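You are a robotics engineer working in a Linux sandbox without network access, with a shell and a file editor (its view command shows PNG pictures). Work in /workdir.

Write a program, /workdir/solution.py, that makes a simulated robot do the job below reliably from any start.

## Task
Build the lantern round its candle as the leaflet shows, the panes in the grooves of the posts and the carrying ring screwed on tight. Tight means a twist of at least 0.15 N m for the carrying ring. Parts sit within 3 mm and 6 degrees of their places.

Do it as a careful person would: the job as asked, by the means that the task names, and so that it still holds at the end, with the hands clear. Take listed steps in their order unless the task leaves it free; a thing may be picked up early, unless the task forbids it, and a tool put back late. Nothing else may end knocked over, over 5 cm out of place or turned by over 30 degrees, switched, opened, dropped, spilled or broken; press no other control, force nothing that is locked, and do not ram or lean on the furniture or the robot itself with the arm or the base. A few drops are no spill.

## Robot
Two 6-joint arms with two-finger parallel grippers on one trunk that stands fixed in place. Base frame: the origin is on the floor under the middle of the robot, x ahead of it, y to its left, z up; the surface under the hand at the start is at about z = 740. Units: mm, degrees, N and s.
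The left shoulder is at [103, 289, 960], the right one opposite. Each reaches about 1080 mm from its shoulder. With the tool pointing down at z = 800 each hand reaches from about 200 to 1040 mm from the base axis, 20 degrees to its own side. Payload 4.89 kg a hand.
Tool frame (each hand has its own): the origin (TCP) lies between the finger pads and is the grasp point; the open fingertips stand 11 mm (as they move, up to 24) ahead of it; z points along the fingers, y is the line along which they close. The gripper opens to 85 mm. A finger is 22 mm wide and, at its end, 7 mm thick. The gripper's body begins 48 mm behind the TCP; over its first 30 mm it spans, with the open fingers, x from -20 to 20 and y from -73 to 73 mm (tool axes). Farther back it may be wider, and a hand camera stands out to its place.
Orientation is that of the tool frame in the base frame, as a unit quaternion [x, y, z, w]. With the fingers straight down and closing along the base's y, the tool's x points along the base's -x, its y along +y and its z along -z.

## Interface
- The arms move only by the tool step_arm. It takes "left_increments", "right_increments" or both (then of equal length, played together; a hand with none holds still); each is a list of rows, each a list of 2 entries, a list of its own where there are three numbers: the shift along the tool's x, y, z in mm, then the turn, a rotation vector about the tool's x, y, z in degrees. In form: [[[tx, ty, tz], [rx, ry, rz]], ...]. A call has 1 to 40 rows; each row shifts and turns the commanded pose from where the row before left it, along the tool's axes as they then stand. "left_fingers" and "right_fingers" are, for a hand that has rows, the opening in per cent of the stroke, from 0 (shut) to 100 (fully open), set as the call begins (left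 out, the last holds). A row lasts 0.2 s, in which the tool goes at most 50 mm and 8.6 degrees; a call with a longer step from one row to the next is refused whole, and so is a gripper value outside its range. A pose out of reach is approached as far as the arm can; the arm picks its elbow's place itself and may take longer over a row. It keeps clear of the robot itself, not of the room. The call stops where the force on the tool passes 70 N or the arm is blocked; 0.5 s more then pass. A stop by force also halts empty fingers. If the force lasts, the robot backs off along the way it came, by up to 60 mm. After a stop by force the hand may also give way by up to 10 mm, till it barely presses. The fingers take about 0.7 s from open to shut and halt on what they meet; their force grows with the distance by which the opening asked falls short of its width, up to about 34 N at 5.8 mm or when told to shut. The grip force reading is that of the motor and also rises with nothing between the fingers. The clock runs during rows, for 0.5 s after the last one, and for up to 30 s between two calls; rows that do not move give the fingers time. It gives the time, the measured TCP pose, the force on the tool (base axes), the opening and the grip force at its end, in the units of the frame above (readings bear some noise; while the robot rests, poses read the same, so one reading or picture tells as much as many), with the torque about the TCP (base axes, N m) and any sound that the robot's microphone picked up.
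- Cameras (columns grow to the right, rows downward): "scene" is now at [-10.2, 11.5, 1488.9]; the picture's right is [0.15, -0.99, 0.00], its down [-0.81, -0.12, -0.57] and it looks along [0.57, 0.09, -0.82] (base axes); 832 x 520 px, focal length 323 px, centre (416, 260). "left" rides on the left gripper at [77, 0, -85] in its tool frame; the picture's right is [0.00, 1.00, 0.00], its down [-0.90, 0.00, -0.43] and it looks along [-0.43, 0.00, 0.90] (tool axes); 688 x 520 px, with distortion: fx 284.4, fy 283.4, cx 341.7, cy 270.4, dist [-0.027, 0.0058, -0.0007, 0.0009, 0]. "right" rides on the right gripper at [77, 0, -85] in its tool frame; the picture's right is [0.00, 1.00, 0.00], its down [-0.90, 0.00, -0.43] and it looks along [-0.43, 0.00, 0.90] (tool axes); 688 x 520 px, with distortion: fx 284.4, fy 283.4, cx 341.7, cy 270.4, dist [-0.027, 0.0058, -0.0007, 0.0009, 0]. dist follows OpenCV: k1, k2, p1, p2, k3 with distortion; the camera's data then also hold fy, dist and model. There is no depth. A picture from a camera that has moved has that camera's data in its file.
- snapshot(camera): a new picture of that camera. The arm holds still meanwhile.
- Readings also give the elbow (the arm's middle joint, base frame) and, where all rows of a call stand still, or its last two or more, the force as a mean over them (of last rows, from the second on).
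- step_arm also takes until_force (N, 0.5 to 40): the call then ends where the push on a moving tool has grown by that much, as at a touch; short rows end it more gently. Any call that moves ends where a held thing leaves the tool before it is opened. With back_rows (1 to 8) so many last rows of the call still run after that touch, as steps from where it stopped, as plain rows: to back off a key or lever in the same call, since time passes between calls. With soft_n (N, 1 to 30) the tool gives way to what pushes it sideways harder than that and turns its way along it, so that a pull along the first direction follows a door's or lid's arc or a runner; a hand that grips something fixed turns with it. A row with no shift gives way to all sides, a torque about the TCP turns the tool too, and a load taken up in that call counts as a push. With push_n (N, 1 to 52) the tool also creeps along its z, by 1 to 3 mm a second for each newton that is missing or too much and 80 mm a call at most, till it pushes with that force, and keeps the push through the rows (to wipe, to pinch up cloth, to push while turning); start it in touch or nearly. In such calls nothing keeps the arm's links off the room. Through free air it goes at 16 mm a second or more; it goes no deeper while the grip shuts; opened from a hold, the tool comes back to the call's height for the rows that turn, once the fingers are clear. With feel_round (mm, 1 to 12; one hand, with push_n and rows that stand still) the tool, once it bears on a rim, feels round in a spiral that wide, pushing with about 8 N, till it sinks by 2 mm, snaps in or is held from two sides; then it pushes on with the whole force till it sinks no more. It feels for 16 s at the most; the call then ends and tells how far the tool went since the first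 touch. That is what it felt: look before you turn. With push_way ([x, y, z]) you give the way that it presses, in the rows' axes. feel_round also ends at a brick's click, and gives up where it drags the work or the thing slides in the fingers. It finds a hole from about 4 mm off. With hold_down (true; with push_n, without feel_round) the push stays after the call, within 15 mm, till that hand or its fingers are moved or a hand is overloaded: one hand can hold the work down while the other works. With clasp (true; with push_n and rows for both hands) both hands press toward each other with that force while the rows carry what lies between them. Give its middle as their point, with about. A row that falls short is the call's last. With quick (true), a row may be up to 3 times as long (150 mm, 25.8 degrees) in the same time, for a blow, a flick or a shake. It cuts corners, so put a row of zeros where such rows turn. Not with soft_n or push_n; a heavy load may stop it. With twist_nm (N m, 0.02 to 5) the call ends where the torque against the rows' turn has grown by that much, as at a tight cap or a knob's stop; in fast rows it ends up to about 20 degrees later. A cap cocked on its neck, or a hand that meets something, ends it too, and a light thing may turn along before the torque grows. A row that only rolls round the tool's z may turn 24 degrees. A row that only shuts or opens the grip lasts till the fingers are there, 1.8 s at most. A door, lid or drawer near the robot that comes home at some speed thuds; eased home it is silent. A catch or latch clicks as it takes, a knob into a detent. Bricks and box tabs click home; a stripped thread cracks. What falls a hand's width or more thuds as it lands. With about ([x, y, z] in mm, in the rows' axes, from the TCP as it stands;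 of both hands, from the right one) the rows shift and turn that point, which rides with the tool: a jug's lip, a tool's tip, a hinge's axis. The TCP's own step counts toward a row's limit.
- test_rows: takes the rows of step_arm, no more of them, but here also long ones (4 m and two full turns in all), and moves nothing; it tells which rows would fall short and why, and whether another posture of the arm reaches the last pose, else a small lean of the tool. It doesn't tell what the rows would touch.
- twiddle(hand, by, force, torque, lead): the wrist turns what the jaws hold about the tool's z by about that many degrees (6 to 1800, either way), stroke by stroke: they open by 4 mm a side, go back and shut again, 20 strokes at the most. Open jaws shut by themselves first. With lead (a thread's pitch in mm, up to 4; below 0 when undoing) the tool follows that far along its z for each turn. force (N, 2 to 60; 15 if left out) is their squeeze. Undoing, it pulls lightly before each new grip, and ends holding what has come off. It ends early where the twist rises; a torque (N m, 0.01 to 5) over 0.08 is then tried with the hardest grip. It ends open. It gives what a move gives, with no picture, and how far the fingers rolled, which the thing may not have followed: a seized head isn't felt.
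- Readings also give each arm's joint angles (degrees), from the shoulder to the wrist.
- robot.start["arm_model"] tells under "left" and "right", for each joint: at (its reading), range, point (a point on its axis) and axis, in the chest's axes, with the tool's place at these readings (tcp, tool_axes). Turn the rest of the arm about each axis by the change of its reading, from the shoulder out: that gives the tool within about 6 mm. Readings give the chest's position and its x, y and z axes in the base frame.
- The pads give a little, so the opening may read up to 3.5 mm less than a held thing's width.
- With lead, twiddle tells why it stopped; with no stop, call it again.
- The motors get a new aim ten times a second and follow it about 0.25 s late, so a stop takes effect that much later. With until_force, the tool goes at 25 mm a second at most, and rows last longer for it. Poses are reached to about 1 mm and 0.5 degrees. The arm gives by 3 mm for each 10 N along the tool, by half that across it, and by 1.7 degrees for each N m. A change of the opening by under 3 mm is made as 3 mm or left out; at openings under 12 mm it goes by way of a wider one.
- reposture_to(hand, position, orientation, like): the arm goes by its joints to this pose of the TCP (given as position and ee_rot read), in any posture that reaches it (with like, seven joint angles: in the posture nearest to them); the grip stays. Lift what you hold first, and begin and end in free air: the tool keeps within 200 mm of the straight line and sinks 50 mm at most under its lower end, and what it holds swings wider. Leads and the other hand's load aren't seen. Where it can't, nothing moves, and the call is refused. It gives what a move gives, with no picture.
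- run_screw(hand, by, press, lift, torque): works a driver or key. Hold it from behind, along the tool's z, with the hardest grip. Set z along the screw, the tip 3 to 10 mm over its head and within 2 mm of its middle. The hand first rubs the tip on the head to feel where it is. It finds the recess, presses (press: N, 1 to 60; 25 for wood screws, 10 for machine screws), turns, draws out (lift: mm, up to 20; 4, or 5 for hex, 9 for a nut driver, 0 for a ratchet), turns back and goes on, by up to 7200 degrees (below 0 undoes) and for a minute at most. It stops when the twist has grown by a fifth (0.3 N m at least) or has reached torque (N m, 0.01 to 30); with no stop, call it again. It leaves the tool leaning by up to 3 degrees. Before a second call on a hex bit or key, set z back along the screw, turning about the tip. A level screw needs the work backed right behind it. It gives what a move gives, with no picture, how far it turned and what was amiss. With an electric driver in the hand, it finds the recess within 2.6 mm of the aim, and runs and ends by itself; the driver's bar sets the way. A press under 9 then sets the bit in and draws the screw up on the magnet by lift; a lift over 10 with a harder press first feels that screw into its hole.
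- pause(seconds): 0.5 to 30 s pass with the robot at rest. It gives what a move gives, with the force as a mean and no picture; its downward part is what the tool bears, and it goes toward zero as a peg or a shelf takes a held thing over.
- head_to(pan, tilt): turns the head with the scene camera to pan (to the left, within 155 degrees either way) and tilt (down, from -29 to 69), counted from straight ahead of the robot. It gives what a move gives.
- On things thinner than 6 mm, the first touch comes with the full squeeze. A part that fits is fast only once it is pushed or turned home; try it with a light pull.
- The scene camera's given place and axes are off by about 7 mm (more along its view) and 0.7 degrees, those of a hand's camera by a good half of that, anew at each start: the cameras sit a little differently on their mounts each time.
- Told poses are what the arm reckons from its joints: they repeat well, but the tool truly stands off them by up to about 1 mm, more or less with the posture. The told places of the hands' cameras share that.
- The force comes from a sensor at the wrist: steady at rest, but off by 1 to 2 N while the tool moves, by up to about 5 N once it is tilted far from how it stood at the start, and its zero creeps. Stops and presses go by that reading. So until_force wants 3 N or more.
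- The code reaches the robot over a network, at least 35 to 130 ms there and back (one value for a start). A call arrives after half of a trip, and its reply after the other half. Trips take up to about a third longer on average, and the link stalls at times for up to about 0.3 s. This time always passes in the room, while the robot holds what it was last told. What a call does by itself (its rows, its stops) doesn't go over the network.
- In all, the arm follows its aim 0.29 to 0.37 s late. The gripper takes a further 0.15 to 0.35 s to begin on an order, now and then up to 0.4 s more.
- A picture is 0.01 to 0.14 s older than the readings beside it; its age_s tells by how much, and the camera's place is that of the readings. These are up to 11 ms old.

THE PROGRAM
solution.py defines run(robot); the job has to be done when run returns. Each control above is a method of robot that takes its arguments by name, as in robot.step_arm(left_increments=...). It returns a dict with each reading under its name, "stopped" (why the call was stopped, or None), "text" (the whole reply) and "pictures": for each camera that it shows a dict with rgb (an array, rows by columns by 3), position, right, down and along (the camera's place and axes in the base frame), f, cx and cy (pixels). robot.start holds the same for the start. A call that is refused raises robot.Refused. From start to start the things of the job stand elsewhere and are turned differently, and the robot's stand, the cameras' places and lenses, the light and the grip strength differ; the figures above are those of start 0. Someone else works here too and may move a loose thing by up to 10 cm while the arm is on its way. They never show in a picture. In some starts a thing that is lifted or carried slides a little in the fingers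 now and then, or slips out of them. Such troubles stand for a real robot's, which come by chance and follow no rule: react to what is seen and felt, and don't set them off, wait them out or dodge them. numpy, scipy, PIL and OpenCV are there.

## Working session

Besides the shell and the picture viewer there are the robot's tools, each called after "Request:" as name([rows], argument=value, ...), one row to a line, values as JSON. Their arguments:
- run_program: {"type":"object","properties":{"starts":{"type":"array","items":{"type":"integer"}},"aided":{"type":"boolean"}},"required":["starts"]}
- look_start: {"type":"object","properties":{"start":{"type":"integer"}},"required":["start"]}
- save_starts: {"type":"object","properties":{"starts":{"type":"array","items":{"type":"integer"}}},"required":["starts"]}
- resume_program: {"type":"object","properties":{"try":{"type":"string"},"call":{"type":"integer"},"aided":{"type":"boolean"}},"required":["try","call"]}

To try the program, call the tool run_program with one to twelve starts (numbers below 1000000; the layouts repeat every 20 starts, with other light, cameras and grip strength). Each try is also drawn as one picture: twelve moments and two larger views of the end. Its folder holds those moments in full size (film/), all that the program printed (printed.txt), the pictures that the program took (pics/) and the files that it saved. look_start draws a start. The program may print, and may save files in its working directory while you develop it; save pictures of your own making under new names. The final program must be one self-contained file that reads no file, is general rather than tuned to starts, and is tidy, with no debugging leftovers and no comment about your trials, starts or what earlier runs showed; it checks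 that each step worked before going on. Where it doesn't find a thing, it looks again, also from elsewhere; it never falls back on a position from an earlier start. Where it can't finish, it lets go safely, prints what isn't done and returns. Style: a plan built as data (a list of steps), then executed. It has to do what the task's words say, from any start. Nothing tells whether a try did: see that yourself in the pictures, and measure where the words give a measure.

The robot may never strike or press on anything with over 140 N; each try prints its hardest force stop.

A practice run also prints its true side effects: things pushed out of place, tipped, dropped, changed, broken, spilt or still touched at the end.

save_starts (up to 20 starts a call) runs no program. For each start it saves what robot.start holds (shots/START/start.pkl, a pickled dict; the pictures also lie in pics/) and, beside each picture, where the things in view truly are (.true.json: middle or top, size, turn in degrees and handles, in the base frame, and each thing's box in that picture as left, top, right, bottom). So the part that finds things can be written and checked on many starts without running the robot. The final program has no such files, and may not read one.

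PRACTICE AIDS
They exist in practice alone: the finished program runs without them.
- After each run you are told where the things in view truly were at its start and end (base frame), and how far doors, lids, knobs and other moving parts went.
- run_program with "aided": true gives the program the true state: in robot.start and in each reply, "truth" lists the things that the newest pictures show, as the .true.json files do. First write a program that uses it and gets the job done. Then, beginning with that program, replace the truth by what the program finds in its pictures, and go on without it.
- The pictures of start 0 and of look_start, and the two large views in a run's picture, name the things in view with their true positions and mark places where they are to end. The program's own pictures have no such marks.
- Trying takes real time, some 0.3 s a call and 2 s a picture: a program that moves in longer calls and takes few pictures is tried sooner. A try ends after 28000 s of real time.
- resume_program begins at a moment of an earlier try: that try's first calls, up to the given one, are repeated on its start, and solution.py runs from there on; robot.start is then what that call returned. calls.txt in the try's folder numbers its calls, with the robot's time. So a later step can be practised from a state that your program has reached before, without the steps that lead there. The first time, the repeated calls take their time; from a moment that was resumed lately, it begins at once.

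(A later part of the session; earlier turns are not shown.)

```bash
cd /workdir; cat src/a_geometry.py src/b_models.py
```

```text
"""Builds the lantern: candle, posts, panes, roof, vent hood and carrying ring.

Every part is a small solid model. It is found by its colour, measured by fitting the
model's edges to the hand cameras' pictures, and set in place by touch.
Units: mm, degrees, N. Poses are 4 x 4 matrices in the robot's base frame.
"""
import itertools
from contextlib import suppress
from dataclasses import dataclass, field, replace
from functools import cached_property

import cv2
import numpy as np
from scipy.spatial import ConvexHull
from scipy.spatial.transform import Rotation

RANDOM = np.random.default_rng(0)
UP = np.array([0.0, 0.0, 1.0])


class Trouble(Exception):
    """A move or a check failed; the step is looked at afresh and tried again."""
    weight = 1


class Stuck(Trouble):
    """A trouble that trying again will hardly cure."""
    weight = 4


# ---------------------------------------------------------------- poses

def shift(x=0.0, y=0.0, z=0.0):
    pose = np.eye(4)
    pose[:3, 3] = x, y, z
    return pose


def turn(x=0.0, y=0.0, z=0.0):
    """The pose of a rotation vector."""
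    pose = np.eye(4)
    pose[:3, :3] = cv2.Rodrigues(np.radians([x, y, z]))[0]
    return pose


def nudge(six):
    """The pose of a shift and a rotation vector, or a stack of them."""
    flat = np.reshape(six, (-1, 6))
    poses = np.tile(np.eye(4), (len(flat), 1, 1))
    poses[:, :3, 3] = flat[:, :3]
    poses[:, :3, :3] = Rotation.from_rotvec(flat[:, 3:], degrees=True).as_matrix()
    return poses.reshape(*np.shape(six)[:-1], 4, 4)


def rotation_vector(pose):
    return Rotation.from_matrix(pose[..., :3, :3]).as_rotvec(degrees=True)


def inverse(pose):
    return np.linalg.inv(pose)


def moved(pose, points):
    """Points carried by a pose, or by each of a stack of poses."""
    return points @ np.swapaxes(pose[..., :3, :3], -1, -2) + pose[..., None, :3, 3]


def length(vector):
    return np.linalg.norm(vector, axis=-1)


def unit(vector):
    return vector / np.maximum(length(vector)[..., None], 1e-9)


def angle(a, b):
    return np.degrees(np.arccos(np.clip((unit(a) * unit(b)).sum(-1), -1, 1)))


def heading(vector):
    return np.degrees(np.arctan2(vector[1], vector[0]))


def wrapped(degrees):
    return (degrees + 180) % 360 - 180


def spun(step):
    return np.array([turn(z=spin) for spin in range(0, 360, step)])


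def least_turned(poses, like):
    return poses[length(rotation_vector(inverse(poses) @ like)).argmin()]


UPRIGHT, DOWN = np.eye(4), turn(y=180)


# ---------------------------------------------------------------- boxes, for keeping clear

def box(x, y, z):
    """A box from its three ranges: a pose whose axes are scaled to its half sizes."""
    ranges = np.array([x, y, z], float)
    return shift(*ranges.mean(1)) @ np.diag([*np.ptp(ranges, axis=1) / 2, 1])


def centred(x, y, z):
    """A box of width x and y round the z axis, over the range z."""
    return box((-x / 2, x / 2), (-y / 2, y / 2), z)


def octagon(width, z):
    """Four boxes that wrap a round piece."""
    return [turn(z=spin) @ centred(width, 0.41 * width, z) for spin in (0, 45, 90, 135)]


def corners(cuboid):
    return moved(cuboid, np.array(list(itertools.product((-1.0, 1.0), repeat=3))))


def bottom(boxes):
    return corners(np.array(boxes))[..., 2].min()


def top(boxes):
    return corners(np.array(boxes))[..., 2].max()


def grown(boxes, margin):
    boxes = np.array(boxes, float)
    boxes[..., :3, :3] *= 1 + margin / np.linalg.norm(boxes[..., :3, :3], axis=-2, keepdims=True)
    return boxes


def beam(start, end, side, across, thick=None):
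    """A box from start to end that is thick along side; each may be a stack."""
    start, end, side = np.broadcast_arrays(start, end, side)
    pose = np.zeros((*start.shape[:-1], 4, 4))
    axes = (side * (thick or across) / 2, np.cross(unit(end - start), side) * across / 2,
            (end - start) / 2, (start + end) / 2)
    pose[..., :3, :], pose[..., 3, 3] = np.stack(axes, -1), 1
    return pose


def separations(movers, fixed, far=40.0):
    """The gap, up to far, between each moving box and each fixed one; below 0 where they meet."""
    a, b = np.reshape(movers, (-1, 4, 4)), np.reshape(fixed, (-1, 4, 4))
    spans = np.abs(a[:, None, :3, :3]).sum(-1) + np.abs(b[None, :, :3, :3]).sum(-1)
    apart = a[:, None, :3, 3] - b[None, :, :3, 3]
    i, j = np.nonzero((np.abs(apart) - spans).max(-1) < far)
    edges = np.concatenate([a[i, :3, :3], b[j, :3, :3]], 2)
    faces = unit(edges.transpose(0, 2, 1))
    crossed = np.cross(faces[:, :3, None], faces[:, None, 3:]).reshape(-1, 9, 3)
    crossed = np.where(length(crossed)[..., None] > 1e-3, unit(crossed), faces[:, :1])
    axes = np.concatenate([faces, crossed], 1)
    gaps = np.full((len(a), len(b)), float(far))
    gaps[i, j] = (np.abs(axes @ apart[i, j, :, None])[..., 0] - np.abs(axes @ edges).sum(-1)).max(1)
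    return np.minimum(gaps, far).reshape(*np.shape(movers)[:-2], len(b))


def clearance(movers, fixed, far=40.0):
    """For each set of boxes in movers its least gap to the fixed ones."""
    return separations(movers, fixed, far).min((-2, -1))


def behind(boxes, eye, points):
    """Which points lie behind or inside one of the boxes, seen from eye."""
    hidden = np.zeros(len(points), bool)
    for back in inverse(np.reshape(boxes, (-1, 4, 4))):
        start = moved(back, eye[None])
        step = moved(back, points) - start + 1e-9
        one, other = (-1 - start) / step, (1 - start) / step
        enters, leaves = np.minimum(one, other).max(1), np.maximum(one, other).min(1)
        hidden |= np.maximum(enters, 0) < np.minimum(leaves, 1)
    return hidden


# ---------------------------------------------------------------- shapes, for seeing

GREEN, IRON, BRASS, WOOD, WAX, PAPER, HOLE, GLASS = range(8)


class Solid:
    """A convex piece of one colour."""

    def __init__(self, colour, points):
        self.colour, self.points = colour, np.asarray(points, float)
        self.hull = ConvexHull(self.points)
        self.planes = np.unique(self.hull.equations.round(5), axis=0)

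    def holds(self, points):
        return (points @ self.planes[:, :3].T + self.planes[:, 3] < 0).all(-1)

    def hides(self, eye, points):
        """Which points lie behind or inside this piece, seen from eye."""
        near = self.planes[:, :3] @ eye + self.planes[:, 3] + 0.2
        far = points @ self.planes[:, :3].T + self.planes[:, 3] + 0.2
        cut = near / np.where(near == far, 1e-9, near - far)
        enters = np.where(near > 0, np.where(far > 0, 2, cut), 0).max(1)
        leaves = np.where((near <= 0) & (far > 0), cut, 1).min(1)
        return enters < leaves

    def edges(self):
        """The two ends and the two face normals of each edge."""
        normals = self.hull.equations[:, :3]
        for i, neighbours in enumerate(self.hull.neighbors):
            for k, j in enumerate(neighbours):
                if j > i and normals[i] @ normals[j] < 0.9999:
                    yield *self.points[np.delete(self.hull.simplices[i], k)], normals[i], normals[j]

    def skin(self, per_mm2):
        """Points strewn over the surface, and their normals."""
        triangles = self.points[self.hull.simplices]
        areas = length(np.cross(triangles[:, 1] - triangles[:, 0], triangles[:, 2] - triangles[:, 0]))
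        which = RANDOM.choice(len(areas), int(self.hull.area * per_mm2) + 1, p=areas / areas.sum())
        mix = RANDOM.dirichlet([1, 1, 1], len(which))
        return (mix[:, None] @ triangles[which])[:, 0], self.hull.equations[which, :3]


def circle(radius, z, sides=36):
    a = np.radians(np.arange(sides) * 360 / sides)
    return np.c_[radius * np.cos(a), radius * np.sin(a), np.full(sides, z)]


def rectangle(x, y, z):
    return np.array([[x, y, 2 * z], [-x, y, 2 * z], [-x, -y, 2 * z], [x, -y, 2 * z]]) / 2


def block(colour, cuboid):
    return Solid(colour, corners(cuboid))


def lathed(colour, *profile):
    """A round piece from (radius, height) pairs."""
    return Solid(colour, np.vstack([circle(radius, z) for radius, z in profile]))


def hoop(colour, radius, section, pose=np.eye(4), pieces=24):
    """A ring round the pose's z axis; section lists (outward, upward) points of its wall."""
    wall = np.array([(radius + out, 0, up) for out, up in section], float)
    cuts = [moved(pose @ turn(z=k * 360 / pieces), wall) for k in range(pieces + 1)]
    return [Solid(colour, np.vstack(pair)) for pair in itertools.pairwise(cuts)]


class Shape:
    """Solids, boxes that wrap them, the turns that leave it alike, and the outlines of holes in its top."""

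    def __init__(self, solids, boxes, alike=(UPRIGHT,), holes=(), pitch=2.0):
        self.solids, self.boxes, self.alike = solids, np.array(boxes), np.array(alike)
        self.points = np.vstack([solid.points for solid in solids])
        self.middle = (self.points.min(0) + self.points.max(0)) / 2
        self.radius = length(self.points - self.middle).max()
        solids = [solid for solid in solids if solid.colour != GLASS]
        lines = [(*edge, solid.colour) for solid in solids for edge in solid.edges()]
        lines += [(a, b, UP, UP, HOLE) for hole in holes for a, b in zip(hole, np.roll(hole, 1, 0))]
        samples = []
        for a, b, one, other, colour in lines:
            count = max(1, round(length(b - a) / pitch))
            samples += [(a + (b - a) * (k + 0.5) / count, unit(b - a), one, other, [colour] * 3)
                        for k in range(count)]
        at, along, one, other, colour = np.array(samples).transpose(1, 0, 2)
        flush = self.holds(at + 0.3 * unit(one - other)) \
            | self.holds(at - 0.3 * unit(one - other))
        real = (colour[:, 0] == HOLE) | self.holds(at + 0.3 * (one + other)) | ~flush
        self.edge = at[real], along[real], one[real], other[real], colour[real, 0].astype(int)
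        density = 900 / sum(solid.hull.area for solid in solids)
        skins = [(*solid.skin(density), solid.colour) for solid in solids]
        at, normal = (np.vstack([skin[k] for skin in skins]) for k in (0, 1))
        colour = np.concatenate([[skin[2]] * len(skin[0]) for skin in skins])
        bare = RANDOM.permutation(np.flatnonzero(~self.holds(at + 0.3 * normal)))
        self.skin = at[bare], normal[bare], colour[bare]

    def holds(self, points):
        return np.any([solid.holds(points) for solid in self.solids if solid.colour != GLASS], 0)


# ---------------------------------------------------------------- the lantern kit

CORNERS = list(itertools.product((-50, 50), repeat=2))
POST_ENDS = (UPRIGHT, shift(z=164) @ DOWN)
PANE_ENDS = (UPRIGHT, shift(z=139) @ DOWN)

BASE = Shape(
    [block(IRON, centred(132, 132, (2.5, 26))),
     *hoop(BRASS, 26.1, itertools.product((0, 4.3), (26, 33.4)))],
    [centred(132, 132, (0, 26)), *octagon(60, (26, 34))], spun(90),
    [rectangle(9, 9, 26) + (x, y, 0) for x, y in CORNERS])

CANDLE = Shape(
    [lathed(WAX, (25, 1), (25, 67.5), (23.6, 70.2)), lathed(BRASS, (1, 70.2), (3.8, 76), (1, 88))],
    [*octagon(50, (0, 70)), centred(6, 6, (70, 89))], spun(30))

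POST = Shape(
    [block(IRON, centred(16, 16, (12, 152))), block(IRON, centred(8, 8, (0, 164)))],
    [centred(16, 16, (12, 152)), centred(8, 8, (0, 164))], [end @ spin for end in POST_ENDS for spin in spun(90)])

PANE = Shape(
    [block(BRASS, shift(x) @ centred(7.5, 4, (0, 139))) for x in (-41.25, 41.25)]
    + [block(BRASS, centred(75, 4, z)) for z in ((0, 4.3), (134.7, 139))]
    + [block(BRASS, centred(2.8, 3.5, (4.3, 134.7))), block(BRASS, centred(75, 3.5, (68.1, 70.9))),
       block(GLASS, centred(76, 1, (4, 135)))],
    [centred(90, 4, (0, 139))], [end @ spin for end in PANE_ENDS for spin in spun(180)])

ROOF = Shape(
    [block(IRON, centred(132, 132, (0, 15))),
     Solid(IRON, np.vstack([rectangle(118.6, 118.6, 15), rectangle(118.6, 118.6, 17), rectangle(37, 37, 38)])),
     lathed(IRON, (17, 38), (17, 58)), lathed(BRASS, (3, 58), (3, 76))],
    [centred(132, 132, (0, 16)), centred(110, 110, (16, 23)), centred(84, 84, (23, 31)),
     centred(54, 54, (31, 38)), centred(34, 34, (38, 58)), centred(6, 6, (58, 77))], spun(90))

HOOD = Shape(
    [lathed(BRASS, (26, 0), (26, 8), (3.7, 11))],
    octagon(52, (0, 10)), spun(30), [circle(3.7, 11, 12)])

EYE = shift(z=29) @ turn(x=90)
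RING = Shape(
    [lathed(BRASS, (11.7, 0), (11.7, 9.3)), *hoop(BRASS, 15.8, circle(3.5, 0, 12)[:, :2], EYE)],
    [centred(22, 22, (0, 10)), centred(37, 7, (10, 47))], spun(180), pitch=3.0)

POST_HOLDER = Shape([block(WOOD, centred(190, 60, (0, 28)))], [centred(190, 60, (0, 28))], spun(180))
PANE_HOLDER = Shape([block(WOOD, centred(120, 180, (0, 24)))], [centred(120, 180, (0, 24))], spun(180))

SLOTS = {POST: [shift(x, 0, 16) for x in (-72, -24, 24, 72)], PANE: [shift(0, y, 8) for y in (-66, -22, 22, 66)]}

SHEET = shift(-96) @ turn(y=27)
LEAFLET = Shape(
    [block(PAPER, SHEET @ centred(3, 420, (0, 297)))],
    [SHEET @ centred(10, 424, (0, 300)), box((0, 100), (-212, 212), (0, 200))], pitch=6.0)


@dataclass(eq=False)
class Grip:
    """The tool's pose in a part's frame, the part's width there, and how awkward that is."""
    pose: np.ndarray
    width: float
    cost: float


def grips(width, spins, height, leans=(0,), backs=(0,), aside=0, ends=(UPRIGHT,), cost=0):
    """Grips on a spot at that height: the tool leans from the part's axis, stands back from the spot and aside."""
    return [Grip(end @ shift(z=height) @ turn(z=spin) @ DOWN @ turn(y=sign * lean) @ shift(-sign * aside, 0, -back),
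                 width, cost + 2 * lean + 12 * back)
            for end, spin, lean, back in itertools.product(ends, spins, leans, backs)
            for sign in ((1, -1) if lean else (1,))]


def resting(shape, *turns):
    """The shape's poses on a level top when it is turned in these ways."""
    return [shift(z=-moved(pose, shape.points)[:, 2].min()) @ pose for pose in turns]


@dataclass
class Kind:
    """How one sort of part lies, is held and goes home."""
    rests: list     # its poses on a level top, the handiest first
    grips: list
    gape: float     # how much wider than the part the fingers open
    reach: float    # the straight way onto the grip
    depth: float    # the straight way into its place
    mouth: float    # how much of that way it may catch on a rim
    push: float
    play: tuple     # how far it may sit off in the fingers: along and round the tool's x, y and z


ALL_ROUND, FOUR_WAYS, TWO_WAYS = range(0, 360, 15), range(0, 360, 90), (0, 180)
PANE_EDGES = ([end @ shift(x) for end in PANE_ENDS for x in (0, -22, 22)]
              + [shift(z=z) @ turn(y=side) @ shift(z=-94) for side in (-90, 90) for z in (25, 69.5, 114)])
KINDS = {
    CANDLE: Kind([UPRIGHT, *resting(CANDLE, turn(y=-90))],
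                 grips(50, ALL_ROUND, 56) + grips(50, ALL_ROUND, 48, (20, 45, 65, 90), (4, 12)),
                 gape=20, reach=65, depth=7.5, mouth=5, push=5, play=(1.5, 0.8, 4, 0.5, 2, 0.1)),
    POST: Kind(resting(POST, turn(y=-90)),
               grips(16, FOUR_WAYS, 129, ends=POST_ENDS)
               + grips(16, FOUR_WAYS, 135, (20, 45, 65), (0, 8, 14, 18, 20, 22), 5, POST_ENDS)
               + [grip for height in (82, 101, 120, 140)
                  for grip in grips(16, FOUR_WAYS, height, (90,), (0, 8, 14, 17, 19), 0, POST_ENDS)],
               gape=14, reach=75, depth=12, mouth=6, push=5, play=(1.5, 0.8, 4, 0.2, 1.5, 0.03)),
    PANE: Kind(resting(PANE, turn(x=90)),
               grips(4, TWO_WAYS, 130, ends=PANE_ENDS)
               + grips(4, TWO_WAYS, 130, (0, 25, 50), (0, 9, 17), ends=PANE_EDGES, cost=80),
               gape=13, reach=50, depth=152, mouth=19, push=6, play=(2, 0.8, 3, 0.3, 1.5, 0.2)),
    ROOF: Kind([UPRIGHT], grips(34, ALL_ROUND, 64) + grips(34, ALL_ROUND, 51, (15, 30), (13, 17), -4),
               gape=18, reach=55, depth=12, mouth=6, push=8, play=(1.5, 0.8, 3, 0.5, 2, 3)),
    HOOD: Kind([UPRIGHT], grips(52, ALL_ROUND, 5, backs=(17,)) + grips(52, ALL_ROUND, 5, (15, 30), (17.5, 19), -6),
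               gape=18, reach=40, depth=18, mouth=10, push=5, play=(1.5, 0.8, 2, 1, 2, 0.1)),
    RING: Kind(resting(RING, UPRIGHT, turn(y=-102.6) @ turn(z=90)),
               grips(7, TWO_WAYS, 39)
               + [grip for leans, aside in (((57, 67, 78), 6.3), ((90, 103), 0), ((120, 138), -6.3))
                  for grip in grips(38, (90, 270), 29, leans, (17.5, 18.5, 19.5), aside)],
               gape=16, reach=50, depth=4, mouth=3, push=3, play=(1.5, 0.8, 2, 0.3, 3, 0.2)),
}
```

```bash
cd /workdir; cat src/c_vision.py
```

```text
# ---------------------------------------------------------------- seeing

# Each material's tints as logs of red/green, green/blue and brightness over the table's,
# followed by their spreads.
TINTS = [(GREEN, 0.00, 0.00, -0.05, 0.025, 0.035, 0.28),
         (IRON, 0.095, -0.135, -0.70, 0.03, 0.035, 0.28),
         (IRON, 0.05, -0.05, -1.40, 0.07, 0.09, 0.38),
         (BRASS, 0.27, 0.44, -0.20, 0.06, 0.09, 0.45),
         (BRASS, 0.16, 0.23, -0.30, 0.045, 0.07, 0.35),
         (BRASS, 0.40, 0.70, -0.70, 0.09, 0.17, 0.40),
         (BRASS, 0.14, 0.25, 0.60, 0.07, 0.12, 0.15),
         (WOOD, 0.29, 0.19, -0.15, 0.035, 0.05, 0.30),
         (WOOD, 0.21, 0.09, -0.25, 0.03, 0.035, 0.20),
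         (WAX, 0.13, 0.005, 0.25, 0.025, 0.035, 0.32),
         (WAX, 0.14, 0.08, -0.45, 0.025, 0.04, 0.30),
         (PAPER, 0.11, -0.085, 0.30, 0.025, 0.025, 0.25)]

# How far a thing may be from its last known pose: along and round x, y and z.
STANDING = (4, 4, 0.03, 0.02, 0.02, 4)
SLOTTED = {POST: (0.8, 0.8, 0.03, 1, 1, 2), PANE: (1, 0.7, 0.03, 2.1, 0.1, 0.5)}
PROPPED = (10, 10, 1, 0.5, 0.5, 4)
SEATED = (0.5, 0.5, 0.5, 0.15, 0.15, 0.5)
TUMBLED = (3, 3, 3, 3, 3, 3)


@dataclass(eq=False)
class Thing:
    name: str
    shape: Shape
    pose: np.ndarray = field(default_factory=shift)
    found: bool = False
    support: 'Thing' = None
    slack: tuple = STANDING

    @property
    def pivot(self):
        """The point that it tilts round: its foot where it stands in something, else its middle."""
        return self.pose @ shift(*self.foot) if self.support else shift(*self.middle)

    @property
    def foot(self):
        """The lower end of its axis, in its own frame."""
        return self.shape.middle * (1, 1, 1 - np.sign(self.pose[2, 2]))

    @property
    def middle(self):
        return moved(self.pose, self.shape.middle[None])[0]

    @property
    def boxes(self):
        return self.pose @ self.shape.boxes

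    def hides(self, eye, points):
        """Which points this thing covers, seen from eye."""
        back = inverse(self.pose)
        eye, points = moved(back, eye[None])[0], moved(back, points)
        near = np.flatnonzero(behind(grown(self.shape.boxes, 3), eye, points))
        hidden = np.zeros(len(points), bool)
        for solid in self.shape.solids:
            if len(near):
                hidden[near] = solid.hides(eye, points[near])
                near = near[~hidden[near]]
        return hidden


def together(holder, contents):
    """The shape of a holder with the things in it."""
    things = [(inverse(holder.pose) @ thing.pose, thing.shape) for thing in (holder, *contents)]
    return Shape([Solid(solid.colour, moved(pose, solid.points)) for pose, shape in things for solid in shape.solids],
                 np.vstack([pose @ shape.boxes for pose, shape in things]), holder.shape.alike, pitch=5.0)


class Camera:
    """How a camera's true place differs from the told one, and how it shows the table."""

    def __init__(self):
        self.pose = np.eye(4)       # on its mount
        self.offset = np.eye(4)     # of the whole arm that bears it
        self.table_colour = np.array([120.0, 130.0, 115.0])


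class Picture:
    def __init__(self, data, camera, covers, bare_table):
        left, _, right = np.linalg.svd(np.array([data['right'], data['down'], data['along']]).T)
        self.told = shift(*data['position'])
        self.told[:3, :3] = left @ right
        self.camera, self.covers, self.trim = camera, covers, np.eye(4)
        self.focal = np.array([data['f'], data.get('fy', data['f'])])
        self.centre = np.array([data['cx'], data['cy']])
        self.lens = np.array(data.get('dist', np.zeros(5)), float)
        self.rgb = cv2.GaussianBlur(np.asarray(data['rgb'], np.float32), (0, 0), 0.6)
        spots = bare_table(self.eye)
        spots = spots[self.shows(spots)]
        if len(spots) > 40:
            colours = sample(self.rgb, self.project(spots)[None])[0] + 8
            redness = colours[:, 0] / colours[:, 1]
            camera.table_colour = np.median(colours[redness <= np.percentile(redness, 70)], 0)
        self.table_colour = camera.table_colour

    @property
    def pose(self):
        return self.camera.offset @ self.told @ self.camera.pose @ self.trim

    @property
    def eye(self):
        return self.pose[:3, 3]

    @cached_property
    def contrast(self):
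        """Brightness and two colour differences, weighted so that a change of material stands out."""
        return self.rgb @ np.float32([[0.5, 2.2, 0], [0.5, -2.2, 1.8], [0.5, 0, -1.8]]) * np.float32(
            130 / self.table_colour[1])

    @cached_property
    def materials(self):
        """For each material, how likely each pixel shows it."""
        red, green, blue = cv2.split(np.log((self.rgb + 8) / self.table_colour.astype(np.float32)))
        tint = red - green, green - blue, (red + green + blue) / 3
        maps = np.zeros((HOLE + 1, *red.shape), np.float32)
        for material, *row in TINTS:
            distance = sum(((value - mean) / spread) ** 2 for value, mean, spread in zip(tint, row, row[3:]))
            maps[material] = np.maximum(maps[material], (1 + distance / 8) ** -6)
        return maps / (maps.sum(0) + 1e-4)

    def project(self, points):
        pose = self.pose
        seen = (points - pose[:3, 3]) @ pose[:3, :3]
        flat = np.clip(seen[..., :2] / np.maximum(seen[..., 2:], 1e-3), -2, 2)
        x, y = flat[..., 0], flat[..., 1]
        k1, k2, p1, p2, k3 = self.lens
        r = x * x + y * y
        radial = 1 + r * (k1 + r * (k2 + r * k3))
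        bent = np.stack([x * radial + 2 * p1 * x * y + p2 * (r + 2 * x * x),
                         y * radial + 2 * p2 * x * y + p1 * (r + 2 * y * y)], -1)
        return bent * self.focal + self.centre

    def rays(self, pixels):
        flat = (np.reshape(pixels, (-1, 1, 2)) - self.centre) / self.focal
        flat = cv2.undistortPoints(flat, np.eye(3), self.lens)[:, 0]
        return np.c_[flat, np.ones(len(flat))] @ self.pose[:3, :3].T

    def on_level(self, pixels, z):
        """Where the rays through these pixels meet the level z."""
        rays = self.rays(pixels)
        return self.eye + rays * ((z - self.eye[2]) / np.minimum(rays[:, 2], -1e-3))[:, None]

    def shows(self, points):
        """Which points are inside the picture and not behind the robot."""
        pixels = self.project(points)
        inside = ((pixels > 6) & (pixels < np.array(self.rgb.shape[1::-1]) - 7)).all(1)
        inside[inside] = ~behind(self.covers, self.eye, points[inside])
        return inside

    def weights(self, table):
        """How much each pixel counts: nothing behind the robot, little off the table."""
        rows, columns = self.rgb.shape[:2]
        grid = np.stack(np.meshgrid(np.arange(1.5, columns, 4), np.arange(1.5, rows, 4)), -1)
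        far = self.eye + 3000 * self.rays(grid)
        weight = ~behind(self.covers, self.eye, far) * np.where(behind(table, self.eye, far), 1, 0.4)
        return cv2.resize(weight.reshape(grid.shape[:2]).astype(np.float32), (columns, rows))

    def evidence(self, material, kinds, known):
        """For each pixel, from -1 to 1, how it speaks for this material of a further thing."""
        covered, alike = np.zeros((2, *self.rgb.shape[:2]), np.uint8)
        for thing in known:
            for solid in thing.shape.solids:
                points = moved(thing.pose, solid.points)
                if ((points - self.eye) @ self.pose[:3, 2]).min() > 5:
                    outline = cv2.convexHull(self.project(points).round().astype(np.int32))
                    cv2.fillConvexPoly(alike if solid.colour in (material, PAPER) else covered, outline, 1)
        likely = self.materials[material]
        alike = cv2.dilate(alike, np.ones((5, 5), np.uint8))
        against = np.where(covered > 0, 0.3, 1.0).astype(np.float32)
        return likely * (1 - alike) - (1 - 0.2 * likely - 0.8 * self.materials[kinds].sum(0)) * against


def sample(image, pixels):
    """The image's values at pixels, an array of rows by columns by 2; nought outside."""
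    return cv2.remap(image, pixels.astype(np.float32), None, cv2.INTER_LINEAR)


def in_sight(picture, points, things):
    seen = picture.shows(points)
    for thing in things:
        seen[seen] = ~thing.hides(picture.eye, points[seen])
    return seen


def visible_edges(picture, thing, others):
    """Points on the thing's edges that the picture should show, with their directions."""
    at, along, one, other, material = thing.shape.edge
    view = moved(inverse(thing.pose), picture.eye[None]) - at
    facing = [(normal * view).sum(1) > 0 for normal in (one, other)]
    outline = facing[0] != facing[1]
    crease = facing[0] & facing[1] & (((one * other).sum(1) < 0.7) | (material == HOLE))
    which = np.flatnonzero(outline | crease)
    which = which[in_sight(picture, moved(thing.pose, at[which]), {thing, *others})]
    turned = thing.pose[:3, :3].T
    return (moved(thing.pose, at[which]), along[which] @ turned, (one + other)[which] @ turned,
            outline[which], material[which])


def find_edges(picture, edges, reach):
    """For each edge point: pixels per mm across the edge, pixels to the edge seen, its clarity."""
    points, along, outward, outline, material = edges
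    pixels = picture.project(points)
    slopes = (picture.project(points[:, None] + 0.1 * np.eye(3)) - pixels[:, None]) / 0.1
    tangent = unit((along[:, :, None] * slopes).sum(1))
    normal = tangent[:, ::-1] * (1, -1)
    normal *= np.where(((outward[:, :, None] * slopes).sum(1) * normal).sum(1) < 0, -1, 1)[:, None]
    steps = np.arange(-np.ceil(2 * reach) - 2, np.ceil(2 * reach) + 2.1, 0.5)
    lines = pixels[:, None] + steps[:, None] * normal[:, None]
    profile = sum(sample(picture.contrast, lines + k * tangent[:, None]) for k in (-1, 0, 1)) / 3
    rise = length(profile[:, 3:] - profile[:, :-3])
    before, here, after = rise[:, :-2], rise[:, 1:-1], rise[:, 2:]
    peak = (here >= before) & (here > after)
    offsets = steps[1:-4] + 0.75 + 0.25 * peak * (before - after) / np.minimum(before - 2 * here + after, -1e-6)
    clarity = peak * here ** 2 / (here ** 2 + 12.0 ** 2)
    for kind in np.unique(material[outline]):
        some = outline & (material == kind)
        likely = sample(picture.materials[kind], lines[some])
        clarity[some] *= 0.35 + 0.65 * np.clip(1.5 * (likely[:, :-5] - likely[:, 5:]), 0, 1)
    best = (clarity * here ** 0.5 * np.exp(-0.5 * (offsets / reach) ** 2)).argmax(1)
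    rows = np.arange(len(points))
    return (slopes * normal[:, None]).sum(2), offsets[rows, best], clarity[rows, best]


class Freedom:
    """How far a thing (round a pivot), a camera or one picture may be off: three mm, three degrees."""

    def __init__(self, item, spread, pivot=None, guess=np.zeros(6)):
        self.item, self.pivot, self.guess = item, pivot, guess
        self.spread = np.repeat(spread, 6 // len(spread)).astype(float)
        self.first = item.trim if isinstance(item, Picture) else item.pose
        self.apply(guess)

    def apply(self, six):
        if isinstance(self.item, Thing):
            self.item.pose = self.pivot @ nudge(six) @ inverse(self.pivot) @ self.first
        elif isinstance(self.item, Picture):
            self.item.trim = self.first @ nudge(six)
        else:
            self.item.pose = self.first @ nudge(six)

    def slopes(self, picture, thing, points, across):
        """Pixels that each edge point moves across its edge for each of the six."""
        if self.item is thing:
            frame, sign = self.pivot, 1
        elif self.item in (picture, picture.camera):
            frame, sign = picture.pose, -1
        else:
            return np.zeros((len(points), 6))
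        lever = np.radians(np.cross(points - frame[:3, 3], across))
        return sign * np.hstack([across @ frame[:3, :3], lever @ frame[:3, :3]])


def fit(pictures, things, freedoms, others=(), reach=3.0):
    """Moves what is free until the things' edges lie on those in the pictures.

    Blur makes an outline look a little wider or narrower, so each has an unknown for that.
    """
    pairs = list(itertools.product(pictures, things))
    spread = np.concatenate([*[freedom.spread for freedom in freedoms], np.full(len(pairs), 0.4)])
    found = np.concatenate([*[freedom.guess for freedom in freedoms], np.zeros(len(pairs))])
    for stage in (reach, reach, 0.7 * reach, 0.5 * reach, 1.2, 1.0):
        rows = []
        for (picture, thing), own in zip(pairs, np.eye(len(pairs))):
            edges = visible_edges(picture, thing, others)
            if len(edges[0]) > 5:
                across, offsets, clarity = find_edges(picture, edges, stage)
                slopes = np.hstack([freedom.slopes(picture, thing, edges[0], across) for freedom in freedoms])
                trust = clarity * min(1, 100 / len(offsets)) / (0.7 + (0.45 * length(across)) ** 2)
                rows.append(np.c_[slopes, np.outer(edges[3], own), offsets, trust])
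        if not rows:
            return
        rows = np.vstack(rows)
        slopes, offsets, trust = rows[:, :-2], rows[:, -2], rows[:, -1]
        step = np.zeros(len(spread))
        for _ in range(4):
            weight = trust / (1 + ((offsets - slopes @ step) / (0.7 * stage)) ** 2) ** 2 / (0.3 + 0.2 * stage) ** 2
            step = np.linalg.solve(slopes.T * weight @ slopes + np.diag(spread ** -2),
                                   slopes.T * weight @ offsets - found / spread ** 2)
        found[:-len(pairs)] += step[:-len(pairs)]
        for freedom, six in zip(freedoms, found[:-len(pairs)].reshape(-1, 6)):
            freedom.apply(six)


@dataclass
class Marks:
    """From 0 to 1: how a thing's colours show, how much of its outline does, and how clearly."""
    colours: float = 0.0
    outline: float = 0.0
    clarity: float = 0.0

    @property
    def worst(self):
        return min(self.colours, self.outline)

    @property
    def merit(self):
        return self.colours * self.clarity


def agreement(pictures, thing, others):
    """How well the pictures show a thing where it is thought to be."""
    at, normal, material = thing.shape.skin
    at, normal = moved(thing.pose, at), normal @ thing.pose[:3, :3].T
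    colours, outlines = [], []
    for picture in pictures:
        seen = (normal * unit(picture.eye - at)).sum(1) > 0.3
        seen[seen] = in_sight(picture, at[seen], {thing, *others})
        columns, rows = picture.project(at[seen]).round().astype(int).T
        colours += list(picture.materials[material[seen], rows, columns])
        edges = visible_edges(picture, thing, others)
        if edges[3].any():
            _, offsets, clarity = find_edges(picture, edges, 1.5)
            outlines += list((clarity * (np.abs(offsets) < 1.3))[edges[3]])
    if len(colours) < 12 or len(outlines) < 12:
        return Marks()
    return Marks(np.mean(colours), np.minimum(1, np.divide(outlines, 0.3)).mean(), np.mean(outlines))


def polish(pictures, thing, others, slack, pivot, guess=np.zeros(6), reach=3.0):
    """The pose that a thing's edges settle in from a guess, and how well that agrees."""
    trial = replace(thing)
    fit(pictures, [trial], [Freedom(trial, slack, pivot, guess)], others, reach)
    return trial.pose, agreement(pictures, trial, others)


def measure(pictures, thing, others, slack=None, pivot=None, reach=4.0):
    """The thing's best fit near its known pose, from several guesses, and how well that agrees."""
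    slack = np.array(thing.slack if slack is None else slack, float)
    pivot = thing.pivot if pivot is None else pivot
    points = moved(inverse(pivot) @ thing.pose, thing.shape.points)
    telling = length(moved(nudge(np.diag(slack)), points) - points).max(1) > 2.5
    guesses = [np.zeros(6)] + [size * six for size in (1.2, -1.2, 2.4, -2.4) for six in np.diag(slack)[telling]]
    best, best_marks = thing.pose, Marks()
    for guess in guesses:
        pose, marks = polish(pictures, thing, others, slack, pivot, guess, reach)
        if marks.merit > 1.05 * best_marks.merit:
            best, best_marks = pose, marks
        if best_marks.worst > 0.78:
            break
    return best, best_marks


class Search:
    """Looks for a shape by its colours alone, among the things that are known."""

    def __init__(self, pictures, shape, known, table):
        self.pictures, self.shape, self.known, self.table = pictures, shape, known, table
        self.kinds = np.unique(shape.skin[2])
        self.sharp = [{kind: picture.evidence(kind, self.kinds, known) * counts for kind in self.kinds}
                      for picture in pictures for counts in [picture.weights(table)]]
        self.blurred = [{kind: cv2.GaussianBlur(np.maximum(image, -0.3), (0, 0), 3) for kind, image in maps.items()}
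                        for maps in self.sharp]

    def score(self, poses, evidence, boxes):
        """How the pictures speak for each pose, less what speaks against it: being in the table or in boxes."""
        at, normal, material = (values[:160] for values in self.shape.skin)
        weight = np.bincount(material)[material] ** -0.5
        points, total = moved(poses, at), 0.0
        for picture, maps in zip(self.pictures, evidence):
            view = unit(picture.eye - points.mean(1))
            facing = np.maximum((view[:, None] @ poses[:, :3, :3])[:, 0] @ normal.T, 0.05) * weight
            pixels = picture.project(points)
            votes = sum(sample(maps[kind], pixels) * (material == kind) for kind in self.kinds)
            total += 4 * (votes * facing).sum(1) / weight.sum() / len(self.pictures)
        sunk = (points[..., 2] < top(self.table) - 2).mean(1)
        for cuboid in boxes:
            sunk += (np.abs(moved(inverse(cuboid), points)).max(-1) < 1).mean(1)
        off_table = np.abs(moved(inverse(self.table), poses[:, :3, 3]))[:, :2].max(1) > 1
        return total - 3 * sunk - off_table - (poses[:, 2, 2] < -0.6) * (self.shape is CANDLE)

    def climb(self, poses, free, effort, axes=UPRIGHT, boxes=()):
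        """Improves the best of the poses by random steps along and round the free axes; the best first."""
        shape = self.shape
        scores = np.concatenate([self.score(some, self.blurred, boxes) for some in np.array_split(poses, 6)])
        chains = distinct(shape, poses[np.argsort(-scores)], effort)
        free = np.multiply(free, np.repeat([1, 60 / shape.radius], 3))
        for size in np.geomspace(10, 0.5, effort):
            steps = RANDOM.normal(0, size, (len(chains), 32, 6)) * free * (RANDOM.random((len(chains), 32, 6)) < 0.6)
            steps[:, 0] = 0
            pivots = np.tile(axes, (len(chains), 1, 1, 1))
            pivots[..., :3, 3] = moved(chains, shape.middle[None])
            tried = pivots @ nudge(steps) @ inverse(pivots) @ chains[:, None]
            scores = self.score(tried.reshape(-1, 4, 4), self.blurred if size > 3 else self.sharp, boxes)
            scores = scores.reshape(len(chains), -1)
            chains = tried[np.arange(len(chains)), scores.argmax(1)]
        best = scores.max(1)
        order = np.argsort(-best)
        return distinct(shape, chains[order[best[order] > max(0.08, 0.5 * best.max())]], 5, 6.0)

    def strewn(self, rests, count, tilt=0):
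        """Poses at rest, or tilted and raised from there, wherever the pictures show the main colour."""
        poses = nudge(RANDOM.uniform(-180, 180, (count, 1)) * np.eye(6)[5]) @ RANDOM.choice(rests, count)
        if tilt:
            lowest = moved(poses, self.shape.points)[..., 2].min(1) + RANDOM.exponential(20, count)
            poses = nudge(RANDOM.normal(0, tilt, (count, 6)) * (0, 0, 0, 1, 1, 0)) @ poses
            poses[:, 2, 3] += lowest - moved(poses, self.shape.points)[..., 2].min(1)
        poses[:, 2, 3] += top(self.table)
        at, _, material = self.shape.skin
        main = np.bincount(material).argmax()
        anchors = moved(poses, RANDOM.choice(at[material == main], (count, 1)))[:, 0]
        for k, (picture, maps) in enumerate(zip(self.pictures, self.sharp)):
            pixels, some = np.argwhere(maps[main] > 0.5)[:, ::-1], slice(k, None, len(self.pictures))
            if len(pixels):
                spots = picture.on_level(RANDOM.choice(pixels, len(anchors[some])), anchors[some, 2])
                poses[some, :2, 3] += (spots - anchors[some])[:, :2]
        return poses

    def at_rest(self, rests):
        """Likely poses on the table."""
        return self.climb(self.strewn(rests, 3000), (1, 1, 0, 0, 0, 1), 12)

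    def tumbled(self, rests):
        """Likely poses of a thing that may lie or lean on others."""
        boxes = [cuboid for thing in self.known if len(thing.shape.solids) < 5 or thing.shape is BASE
                 for cuboid in grown(thing.boxes, -1.5)]
        return self.climb(self.strewn(rests, 12000, 25), np.ones(6), 24, boxes=boxes)

    def in_hand(self, tool, hold):
        """Likely poses of a held thing that may have slid and swung between the fingers."""
        moves = RANDOM.normal(0, (5, 0, 6, 0, 11, 0), (3000, 6))
        moves[:, :3] -= RANDOM.uniform(0, 45, (3000, 1)) ** 2 / 45 * tool[2, :3] * (1, 0, 1)
        return self.climb(tool @ nudge(moves) @ hold, (0.5, 0, 0.5, 0, 0.5, 0), 10, tool)


def distinct(shape, poses, count, apart=14.0):
    """The first so many poses that fill different room."""
    probes = moved(poses[:600], shape.skin[0][:100])
    kept = []
    for k, points in enumerate(probes):
        if all(length(points[:20, None] - probes[j]).min(1).max() > apart + shape.radius / 8 for j in kept):
            kept.append(k)
        if len(kept) == count:
            break
    return poses[kept]
```

```bash
cd /workdir; cat src/d_motion.py
```

```text
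# ---------------------------------------------------------------- the arms

STROKE = 85.0
CAMERA = shift(77, 0, -85) @ turn(y=-25.5) @ turn(z=90)
UPPER_ARM, FOREARM, WRIST_OFFSET, WRIST_LINK, HAND_LENGTH = 425.0, 392.2, 134.0, 99.7, 242.0
LITTER = 190.0    # the most that a lost part may stand over the table
SAG = 34.0        # how far a carried part may slide down in the fingers
PARKING = [(400, 520, 1120), (330, 700, 1120), (130, 720, 1150)]
STILL = [[0.0, 0.0, 0.0], [0.0, 0.0, 0.0]]


def fingertip(opening):
    """How far the fingertips stand ahead of the TCP."""
    return np.sqrt(57.0 ** 2 - (opening / 2 - 5.5) ** 2) - 33.0


def hand_boxes(opening):
    """The gripper in the tool frame; the last box is its camera."""
    inner, tip = opening / 2, fingertip(opening)
    knuckle = np.array([0, inner + 19, tip - 47])
    pivot = np.array([0, 50 + opening / 12, -66 - opening / 4])
    finger = np.array([box((-11, 11), (inner, inner + 7.5), (tip - 38, tip)),
                       box((-14, 14), (inner + 2, inner + 15), (tip - 52, tip - 29)),
                       beam(knuckle, pivot, np.array([1.0, 0, 0]), 25, 39)])
    return np.array([*finger, *turn(z=180) @ finger, centred(40, 84, (-80, -54)), centred(76, 84, (-145, -72)),
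                     box((-58, -30), (-19, 19), (-128, -81)), box((30, 102), (-23, 23), (-130, -70))])


def edge_on(watcher, worker):
    """From 0 up: how much too flatly one hand's camera sees the plane between the other's fingers."""
    return np.maximum(0, 0.6 - np.abs(unit((watcher @ CAMERA - worker)[..., :3, 3]) @ worker[:3, 1]))


def swept(start, end, fractions, extra_turns=0):
    """Poses between two tool poses; the roll round the tool may take the long way."""
    relative = inverse(start) @ end
    lean = unit(np.cross(UP, relative[:3, 2])) * angle(UP, relative[:3, 2])
    roll = heading((turn(*-lean) @ relative)[:3, 0]) + 360 * extra_turns
    poses = np.array([start @ turn(*lean * f) @ turn(z=roll * f) for f in fractions])
    poses[:, :3, 3] = start[:3, 3] + np.outer(fractions, end[:3, 3] - start[:3, 3])
    return poses


def eased(rows):
    """Fractions of a move that takes at least so many rows, gentle at both ends."""
    count = int(np.ceil(rows)) + 2
    paces = np.minimum(3, np.minimum(np.arange(1, count + 1), np.arange(count, 0, -1)))
    return np.cumsum(paces) / paces.sum()


class Arm:
    def __init__(self, bench, name):
        self.bench, self.name, self.camera = bench, name, Camera()
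        self.side = 1 if name == 'left' else -1
        model = bench.robot.start['arm_model'][name]
        self.shoulder = np.add(model['point'][0], bench.readings['chest position'])
        self.parking = np.array([shift(x, y * self.side, z) @ DOWN for x, y, z in PARKING])
        self.aim = self.pose
        self.load = self.hold = self.held_width = None

    def reading(self, key):
        return np.array(self.bench.readings[f'{self.name}_{key}'], float)

    @property
    def pose(self):
        pose = shift(*self.reading('position'))
        pose[:3, :3] = Rotation.from_quat(self.reading('ee_rot')).as_matrix()
        return self.camera.offset @ pose

    @property
    def opening(self):
        return float(np.clip(self.reading('opening'), 0, STROKE))

    @property
    def other(self):
        return next(arm for arm in self.bench.arms if arm is not self)

    def posture(self, poses):
        """For tool poses: whether each is within easy reach, the last joint, the links' boxes."""
        x, z = poses[..., :3, 0], poses[..., :3, 2]
        wrist = poses[..., :3, 3] - HAND_LENGTH * z
        out = wrist - self.shoulder
        radius = np.maximum(length(out[..., :2]), WRIST_OFFSET)
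        swing = np.arctan2(out[..., 1], out[..., 0]) + self.side * np.arcsin(WRIST_OFFSET / radius)
        ahead = np.stack([np.cos(swing), np.sin(swing), 0 * swing], -1)
        normal = np.cross(UP, ahead)
        inward = -self.side * normal
        link = unit(np.cross(z, normal))
        bend = wrist - WRIST_LINK * link
        far, high = ((bend - self.shoulder) * ahead).sum(-1), bend[..., 2] - self.shoulder[2]
        fold = np.arccos(np.clip((far ** 2 + high ** 2 - UPPER_ARM ** 2 - FOREARM ** 2)
                                 / (2 * UPPER_ARM * FOREARM), -1, 1))
        lift = np.arctan2(far, high) - np.arctan2(FOREARM * np.sin(fold), UPPER_ARM + FOREARM * np.cos(fold))
        droop = np.degrees(lift + fold - np.arctan2(-link[..., 2], (link * ahead).sum(-1)))
        roll = np.degrees(np.arctan2((np.cross(x, link) * z).sum(-1), -(x * link).sum(-1)))
        easy = ((radius > 230) & (self.side * np.degrees(swing) > -55) & (np.degrees(lift) < 70)
                & (np.abs(np.degrees(fold) - 90) < 64) & (np.abs(droop - 105) < 115)
                & (np.abs((z * normal).sum(-1)) < 0.9) & (np.abs(roll) < 170))
        elbow = self.shoulder + UPPER_ARM * (np.sin(lift)[..., None] * ahead + np.cos(lift)[..., None] * UP)
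        links = [beam(self.shoulder + 138 * inward, elbow + 138 * inward, normal, 120),
                 beam(elbow - 70 * inward, elbow + 210 * inward, ahead, 125),
                 beam(elbow + 7 * inward, bend - 127 * inward, normal, 100),
                 beam(bend - 185 * inward, bend, link, 90),
                 beam(bend - 60 * link, wrist, normal, 86),
                 beam(wrist - 60 * z, wrist + 100 * z, link, 80)]
        return easy, roll, grown(np.stack(links, -3), 8)

    def body(self, poses, opening=None, load=None):
        """Boxes round the arm and hand at these tool poses, and round a load, also as it would hang lower."""
        boxes = [self.posture(poses)[2], poses[..., None, :, :] @ hand_boxes(self.opening if opening is None else opening)]
        if load is not None:
            boxes += [shift(z=-sag) @ poses[..., None, :, :] @ load for sag in (0, SAG)]
        return np.concatenate(boxes, -3)

    def room(self, poses, opening=None, load=None, ignore=(), keep_off=()):
        """The clearance of the arm at each pose; -99 out of reach."""
        easy = self.posture(poses)[0]
        gaps = np.full(len(poses), -99.0)
        if easy.any():
            movers = self.body(poses[easy], opening, load)
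            fixed = np.vstack([self.bench.obstacles(self, ignore), np.reshape(keep_off, (-1, 4, 4))])
            gaps[easy] = np.concatenate([clearance(movers[k:k + 200], fixed) for k in range(0, len(movers), 200)])
        return gaps

    def carried(self):
        """The boxes of the held part in the tool frame."""
        return self.hold @ self.load.shape.boxes if self.load else None

    # ---- moving

    def play(self, path, opening=None, rest=0, **guard):
        """Plays tool poses as rows; tells why they were stopped, if they were."""
        steps = inverse(np.array([self.aim, *path[:-1]])) @ path
        rows = [[step[:3, 3].tolist(), rotation_vector(step).tolist()] for step in steps] + [STILL] * rest
        if opening is not None:
            guard[f'{self.name}_fingers'] = float(np.clip(100 * opening / STROKE, 0, 100))
        for first in range(0, len(rows), 40):
            reply = self.bench.call('step_arm', **{f'{self.name}_increments': rows[first:first + 40]}, **guard)
            if reply['stopped'] or 'out of reach' in reply['text']:
                return reply['stopped'] or 'its aim is out of reach'
        return None

    def follow(self, path, opening=None, rest=0, **guard):
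        """Moves along tool poses; tells whether the guard ended the move."""
        self.check_load()
        begin, stopped = self.aim, self.play(path, opening, rest, **guard)
        felt = bool(stopped and guard and 'out of reach' not in stopped)
        self.aim = self.nearest(begin, path[-1]) if felt else self.pose if stopped else path[-1]
        if not stopped and not guard and length(self.reading('wrist_force')) > 25:
            self.retrace(begin, path)
            stopped = 'it pressed on something'
        if not stopped and self.astray() > 1:
            self.play(self.aim[None], rest=3)
        astray = self.astray()
        if astray > 1:
            self.aim = self.pose
        self.check_load(stopped)
        if stopped and not felt or not stopped and astray > 3:
            raise Trouble(f'the {self.name} arm was stopped: {stopped or "it fell short"}')
        return felt

    def astray(self):
        """How far the tool is off its aim; up to 1 is usual."""
        error = inverse(self.aim) @ self.pose
        return max(length(error[:3, 3]) / 3.5, length(rotation_vector(error)) / 2)

    def retrace(self, begin, path):
        """Backs along the path to well before where the tool is held up."""
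        back = np.array([*path[::-1], begin])
        reached = length(back[:, :3, 3] - self.pose[:3, 3]).argmin()
        far = reached + np.argmax(np.append(length(back[reached:-1, :3, 3] - self.pose[:3, 3]) > 25, True))
        self.aim = self.pose if self.play(back[:far + 1]) else back[far]

    def nearest(self, begin, end):
        """Where the aim stays on a straight move that was ended early."""
        way = end[:3, 3] - begin[:3, 3]
        if length(rotation_vector(inverse(begin) @ end)) > 2:
            return self.pose
        done = (self.pose[:3, 3] - begin[:3, 3]) @ way / max(way @ way, 1e-9)
        return swept(begin, end, [done])[0]

    def check_load(self, stopped=None):
        if self.load is None:
            return
        self.load.pose = self.pose @ self.hold
        if 'left the tool' in (stopped or '') or self.opening < self.held_width - 3:
            lost, self.load, self.aim = self.load, None, self.pose
            lost.found = False
            raise Trouble(f'the {lost.name} slipped out of the fingers')

    def leg(self, start, end, pace):
        """A straight move at pace mm a row, rolling the way that the last joint allows."""
        for extra_turns in (0, 1, -1):
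            coarse = swept(start, end, np.linspace(0, 1, 9), extra_turns)
            if np.abs(np.diff(self.posture(coarse)[1])).max() < 120:
                break
        turned = length(rotation_vector(inverse(coarse[:-1]) @ coarse[1:])).sum()
        rows = max(length(end[:3, 3] - start[:3, 3]) / pace, turned / 8.0)
        return swept(start, end, eased(rows), extra_turns)

    def line(self, goal, pace=15.0, opening=None, rest=0):
        self.follow(self.leg(self.aim, goal, pace), opening, rest)

    def feel(self, goal, force, pace=3.0):
        """Moves straight toward goal till the push grows by force; tells whether it did."""
        rows = int(length(goal[:3, 3] - self.aim[:3, 3]) / pace) + 1
        return self.follow(swept(self.aim, goal, np.arange(1, rows + 1) / rows), until_force=force)

    def grip(self, opening):
        self.follow(self.aim[None], opening)

    def route(self, goal, opening=None):
        """The shortest clear way to goal among straight ones with a few corners.

        Near the ends each piece of the arm may be as close to each obstacle as it is there.
        """
        load, opening, fixed = self.carried(), max(self.opening, opening or 0), self.bench.obstacles(self)
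        ends = self.body(np.array([self.aim, goal]), opening, load)
        snug = np.minimum(separations(ends, fixed), 8) - 1
        strained = not self.posture(self.aim)[0]

        def clear(poses):
            boxes = self.body(poses, opening, load)
            away = np.maximum(length(boxes[:, None, :, :3, 3] - ends[:, :, :3, 3]) - 60, 0)
            return ((self.posture(poses)[0] | strained & (away[:, 0].max(1) == 0)).all()
                    and (separations(boxes, fixed) >= np.minimum(16, (snug + away[..., None] / 6).min(1))).all())

        for stops in detours(self.aim, goal) if snug[1].min() > -5 and self.posture(goal)[0] else ():
            path = np.vstack([self.leg(a, b, 25.0 if self.load else 40.0)
                              for a, b in itertools.pairwise([self.aim, *stops, goal])])
            if clear(path[2::5]) and clear(path) and clear(
                    np.array([swept(a, b, [0.5])[0] for a, b in itertools.pairwise(path)])):
                return path
        raise Trouble(f'the {self.name} arm finds no clear way')

    def travel(self, goal, opening=None, **guard):
        """Goes to goal round all that is known; the other arm makes way if need be."""
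        try:
            path = self.route(goal, opening)
        except Trouble:
            self.other.park(self.body(swept(self.aim, goal, np.linspace(0, 1, 6))))
            path = self.route(goal, opening)
        if self.follow(path, opening, rest=1, **guard):
            self.line(self.aim @ shift(z=-20))
            raise Trouble(f'the {self.name} hand met something')
        self.aim = swept(self.aim, self.pose, [0.25])[0]
        if length(self.aim[:3, 3] - goal[:3, 3]) > 1.5:
            self.line(goal, rest=1)

    def settle(self, goal, spot):
        """Goes to goal and trims the aim till the spot of the tool frame stands where it should."""
        self.line(goal, 8.0)
        for _ in range(3):
            error = (moved(goal, spot[None]) - moved(self.pose, spot[None]))[0]
            if np.abs(error[:2]).max() < 0.55:
                break
            self.follow((shift(*error) @ self.aim)[None])

    def rise(self):
        """Lifts the hand, feeling its way, till it is above all that may lie on the table."""
        boxes = [*self.aim @ hand_boxes(self.opening), *(self.load.boxes if self.load else ())]
        lift = self.bench.level + LITTER + 15 - bottom(boxes)
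        if lift > 5:
            ways = np.vstack([UP, circle(0.25, 1, 8), circle(0.6, 1, 8)])
            paths = np.array([[shift(*lift * share * way) @ self.aim for share in (0.15, 0.3, 0.5, 0.75, 1)]
                              for way in ways])
            gaps = self.room(paths.reshape(-1, 4, 4), load=self.carried()).reshape(len(ways), -1).min(1)
            with suppress(Trouble):
                self.feel(paths[np.minimum(gaps, 3).argmax(), -1], 12, 5.0)

    def park(self, keep_off=(), second=False):
        """Goes to the first of its waiting places that is clear; the other arm goes first if it is in the way."""
        room = self.room(self.parking, STROKE, self.carried(), keep_off=keep_off)
        there = length((self.parking - self.aim)[:, :3, 3]) < 5
        best, opening = (np.minimum(room, 30) + 5 * there).argmax(), None if self.load else STROKE
        if there[best]:
            return
        try:
            path = self.route(self.parking[best], opening)
        except Trouble:
            if second:
                raise
            self.other.park(second=True)
            path = self.route(self.parking[best], opening)
        self.follow(path, opening)


def detours(start, goal):
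    """Lists of corner poses between start and goal, the short and low ones first."""
    def at_height(pose, z):
        return [shift(z=z - pose[2, 3]) @ pose] if z > pose[2, 3] + 5 else []

    def cost(stops):
        points = np.array([pose[:3, 3] for pose in (start, *stops, goal)])
        return length(np.diff(points, axis=0)).sum() + 25 * len(stops)

    def beside(pose):
        return shift(*RANDOM.normal(0, 25, 2), RANDOM.uniform(0, 40)) @ pose if RANDOM.random() < 0.4 else pose

    heights = sorted({start[2, 3] + rise for rise in (0, 25, 60, 110, 170, 250, 340)}
                     | {goal[2, 3] + rise for rise in (0, 25, 60, 110)})
    ways = [[]] + [at_height(start, z) + at_height(goal, z) for z in heights]
    for z in RANDOM.choice(heights, 300):
        corner = (start, goal)[RANDOM.integers(2)].copy()
        mix = RANDOM.uniform(-0.1, 1.1)
        corner[:2, 3] = mix * start[:2, 3] + (1 - mix) * goal[:2, 3] + RANDOM.normal(0, 80, 2)
        corner[2, 3] = z
        first, last = beside(start), beside(goal)
        stops = [first, *at_height(first, z), *[corner] * (RANDOM.random() < 0.7), *at_height(last, z), last]
        ways.append([stop for stop in stops if stop is not start and stop is not goal])
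    return sorted(ways, key=cost)
```

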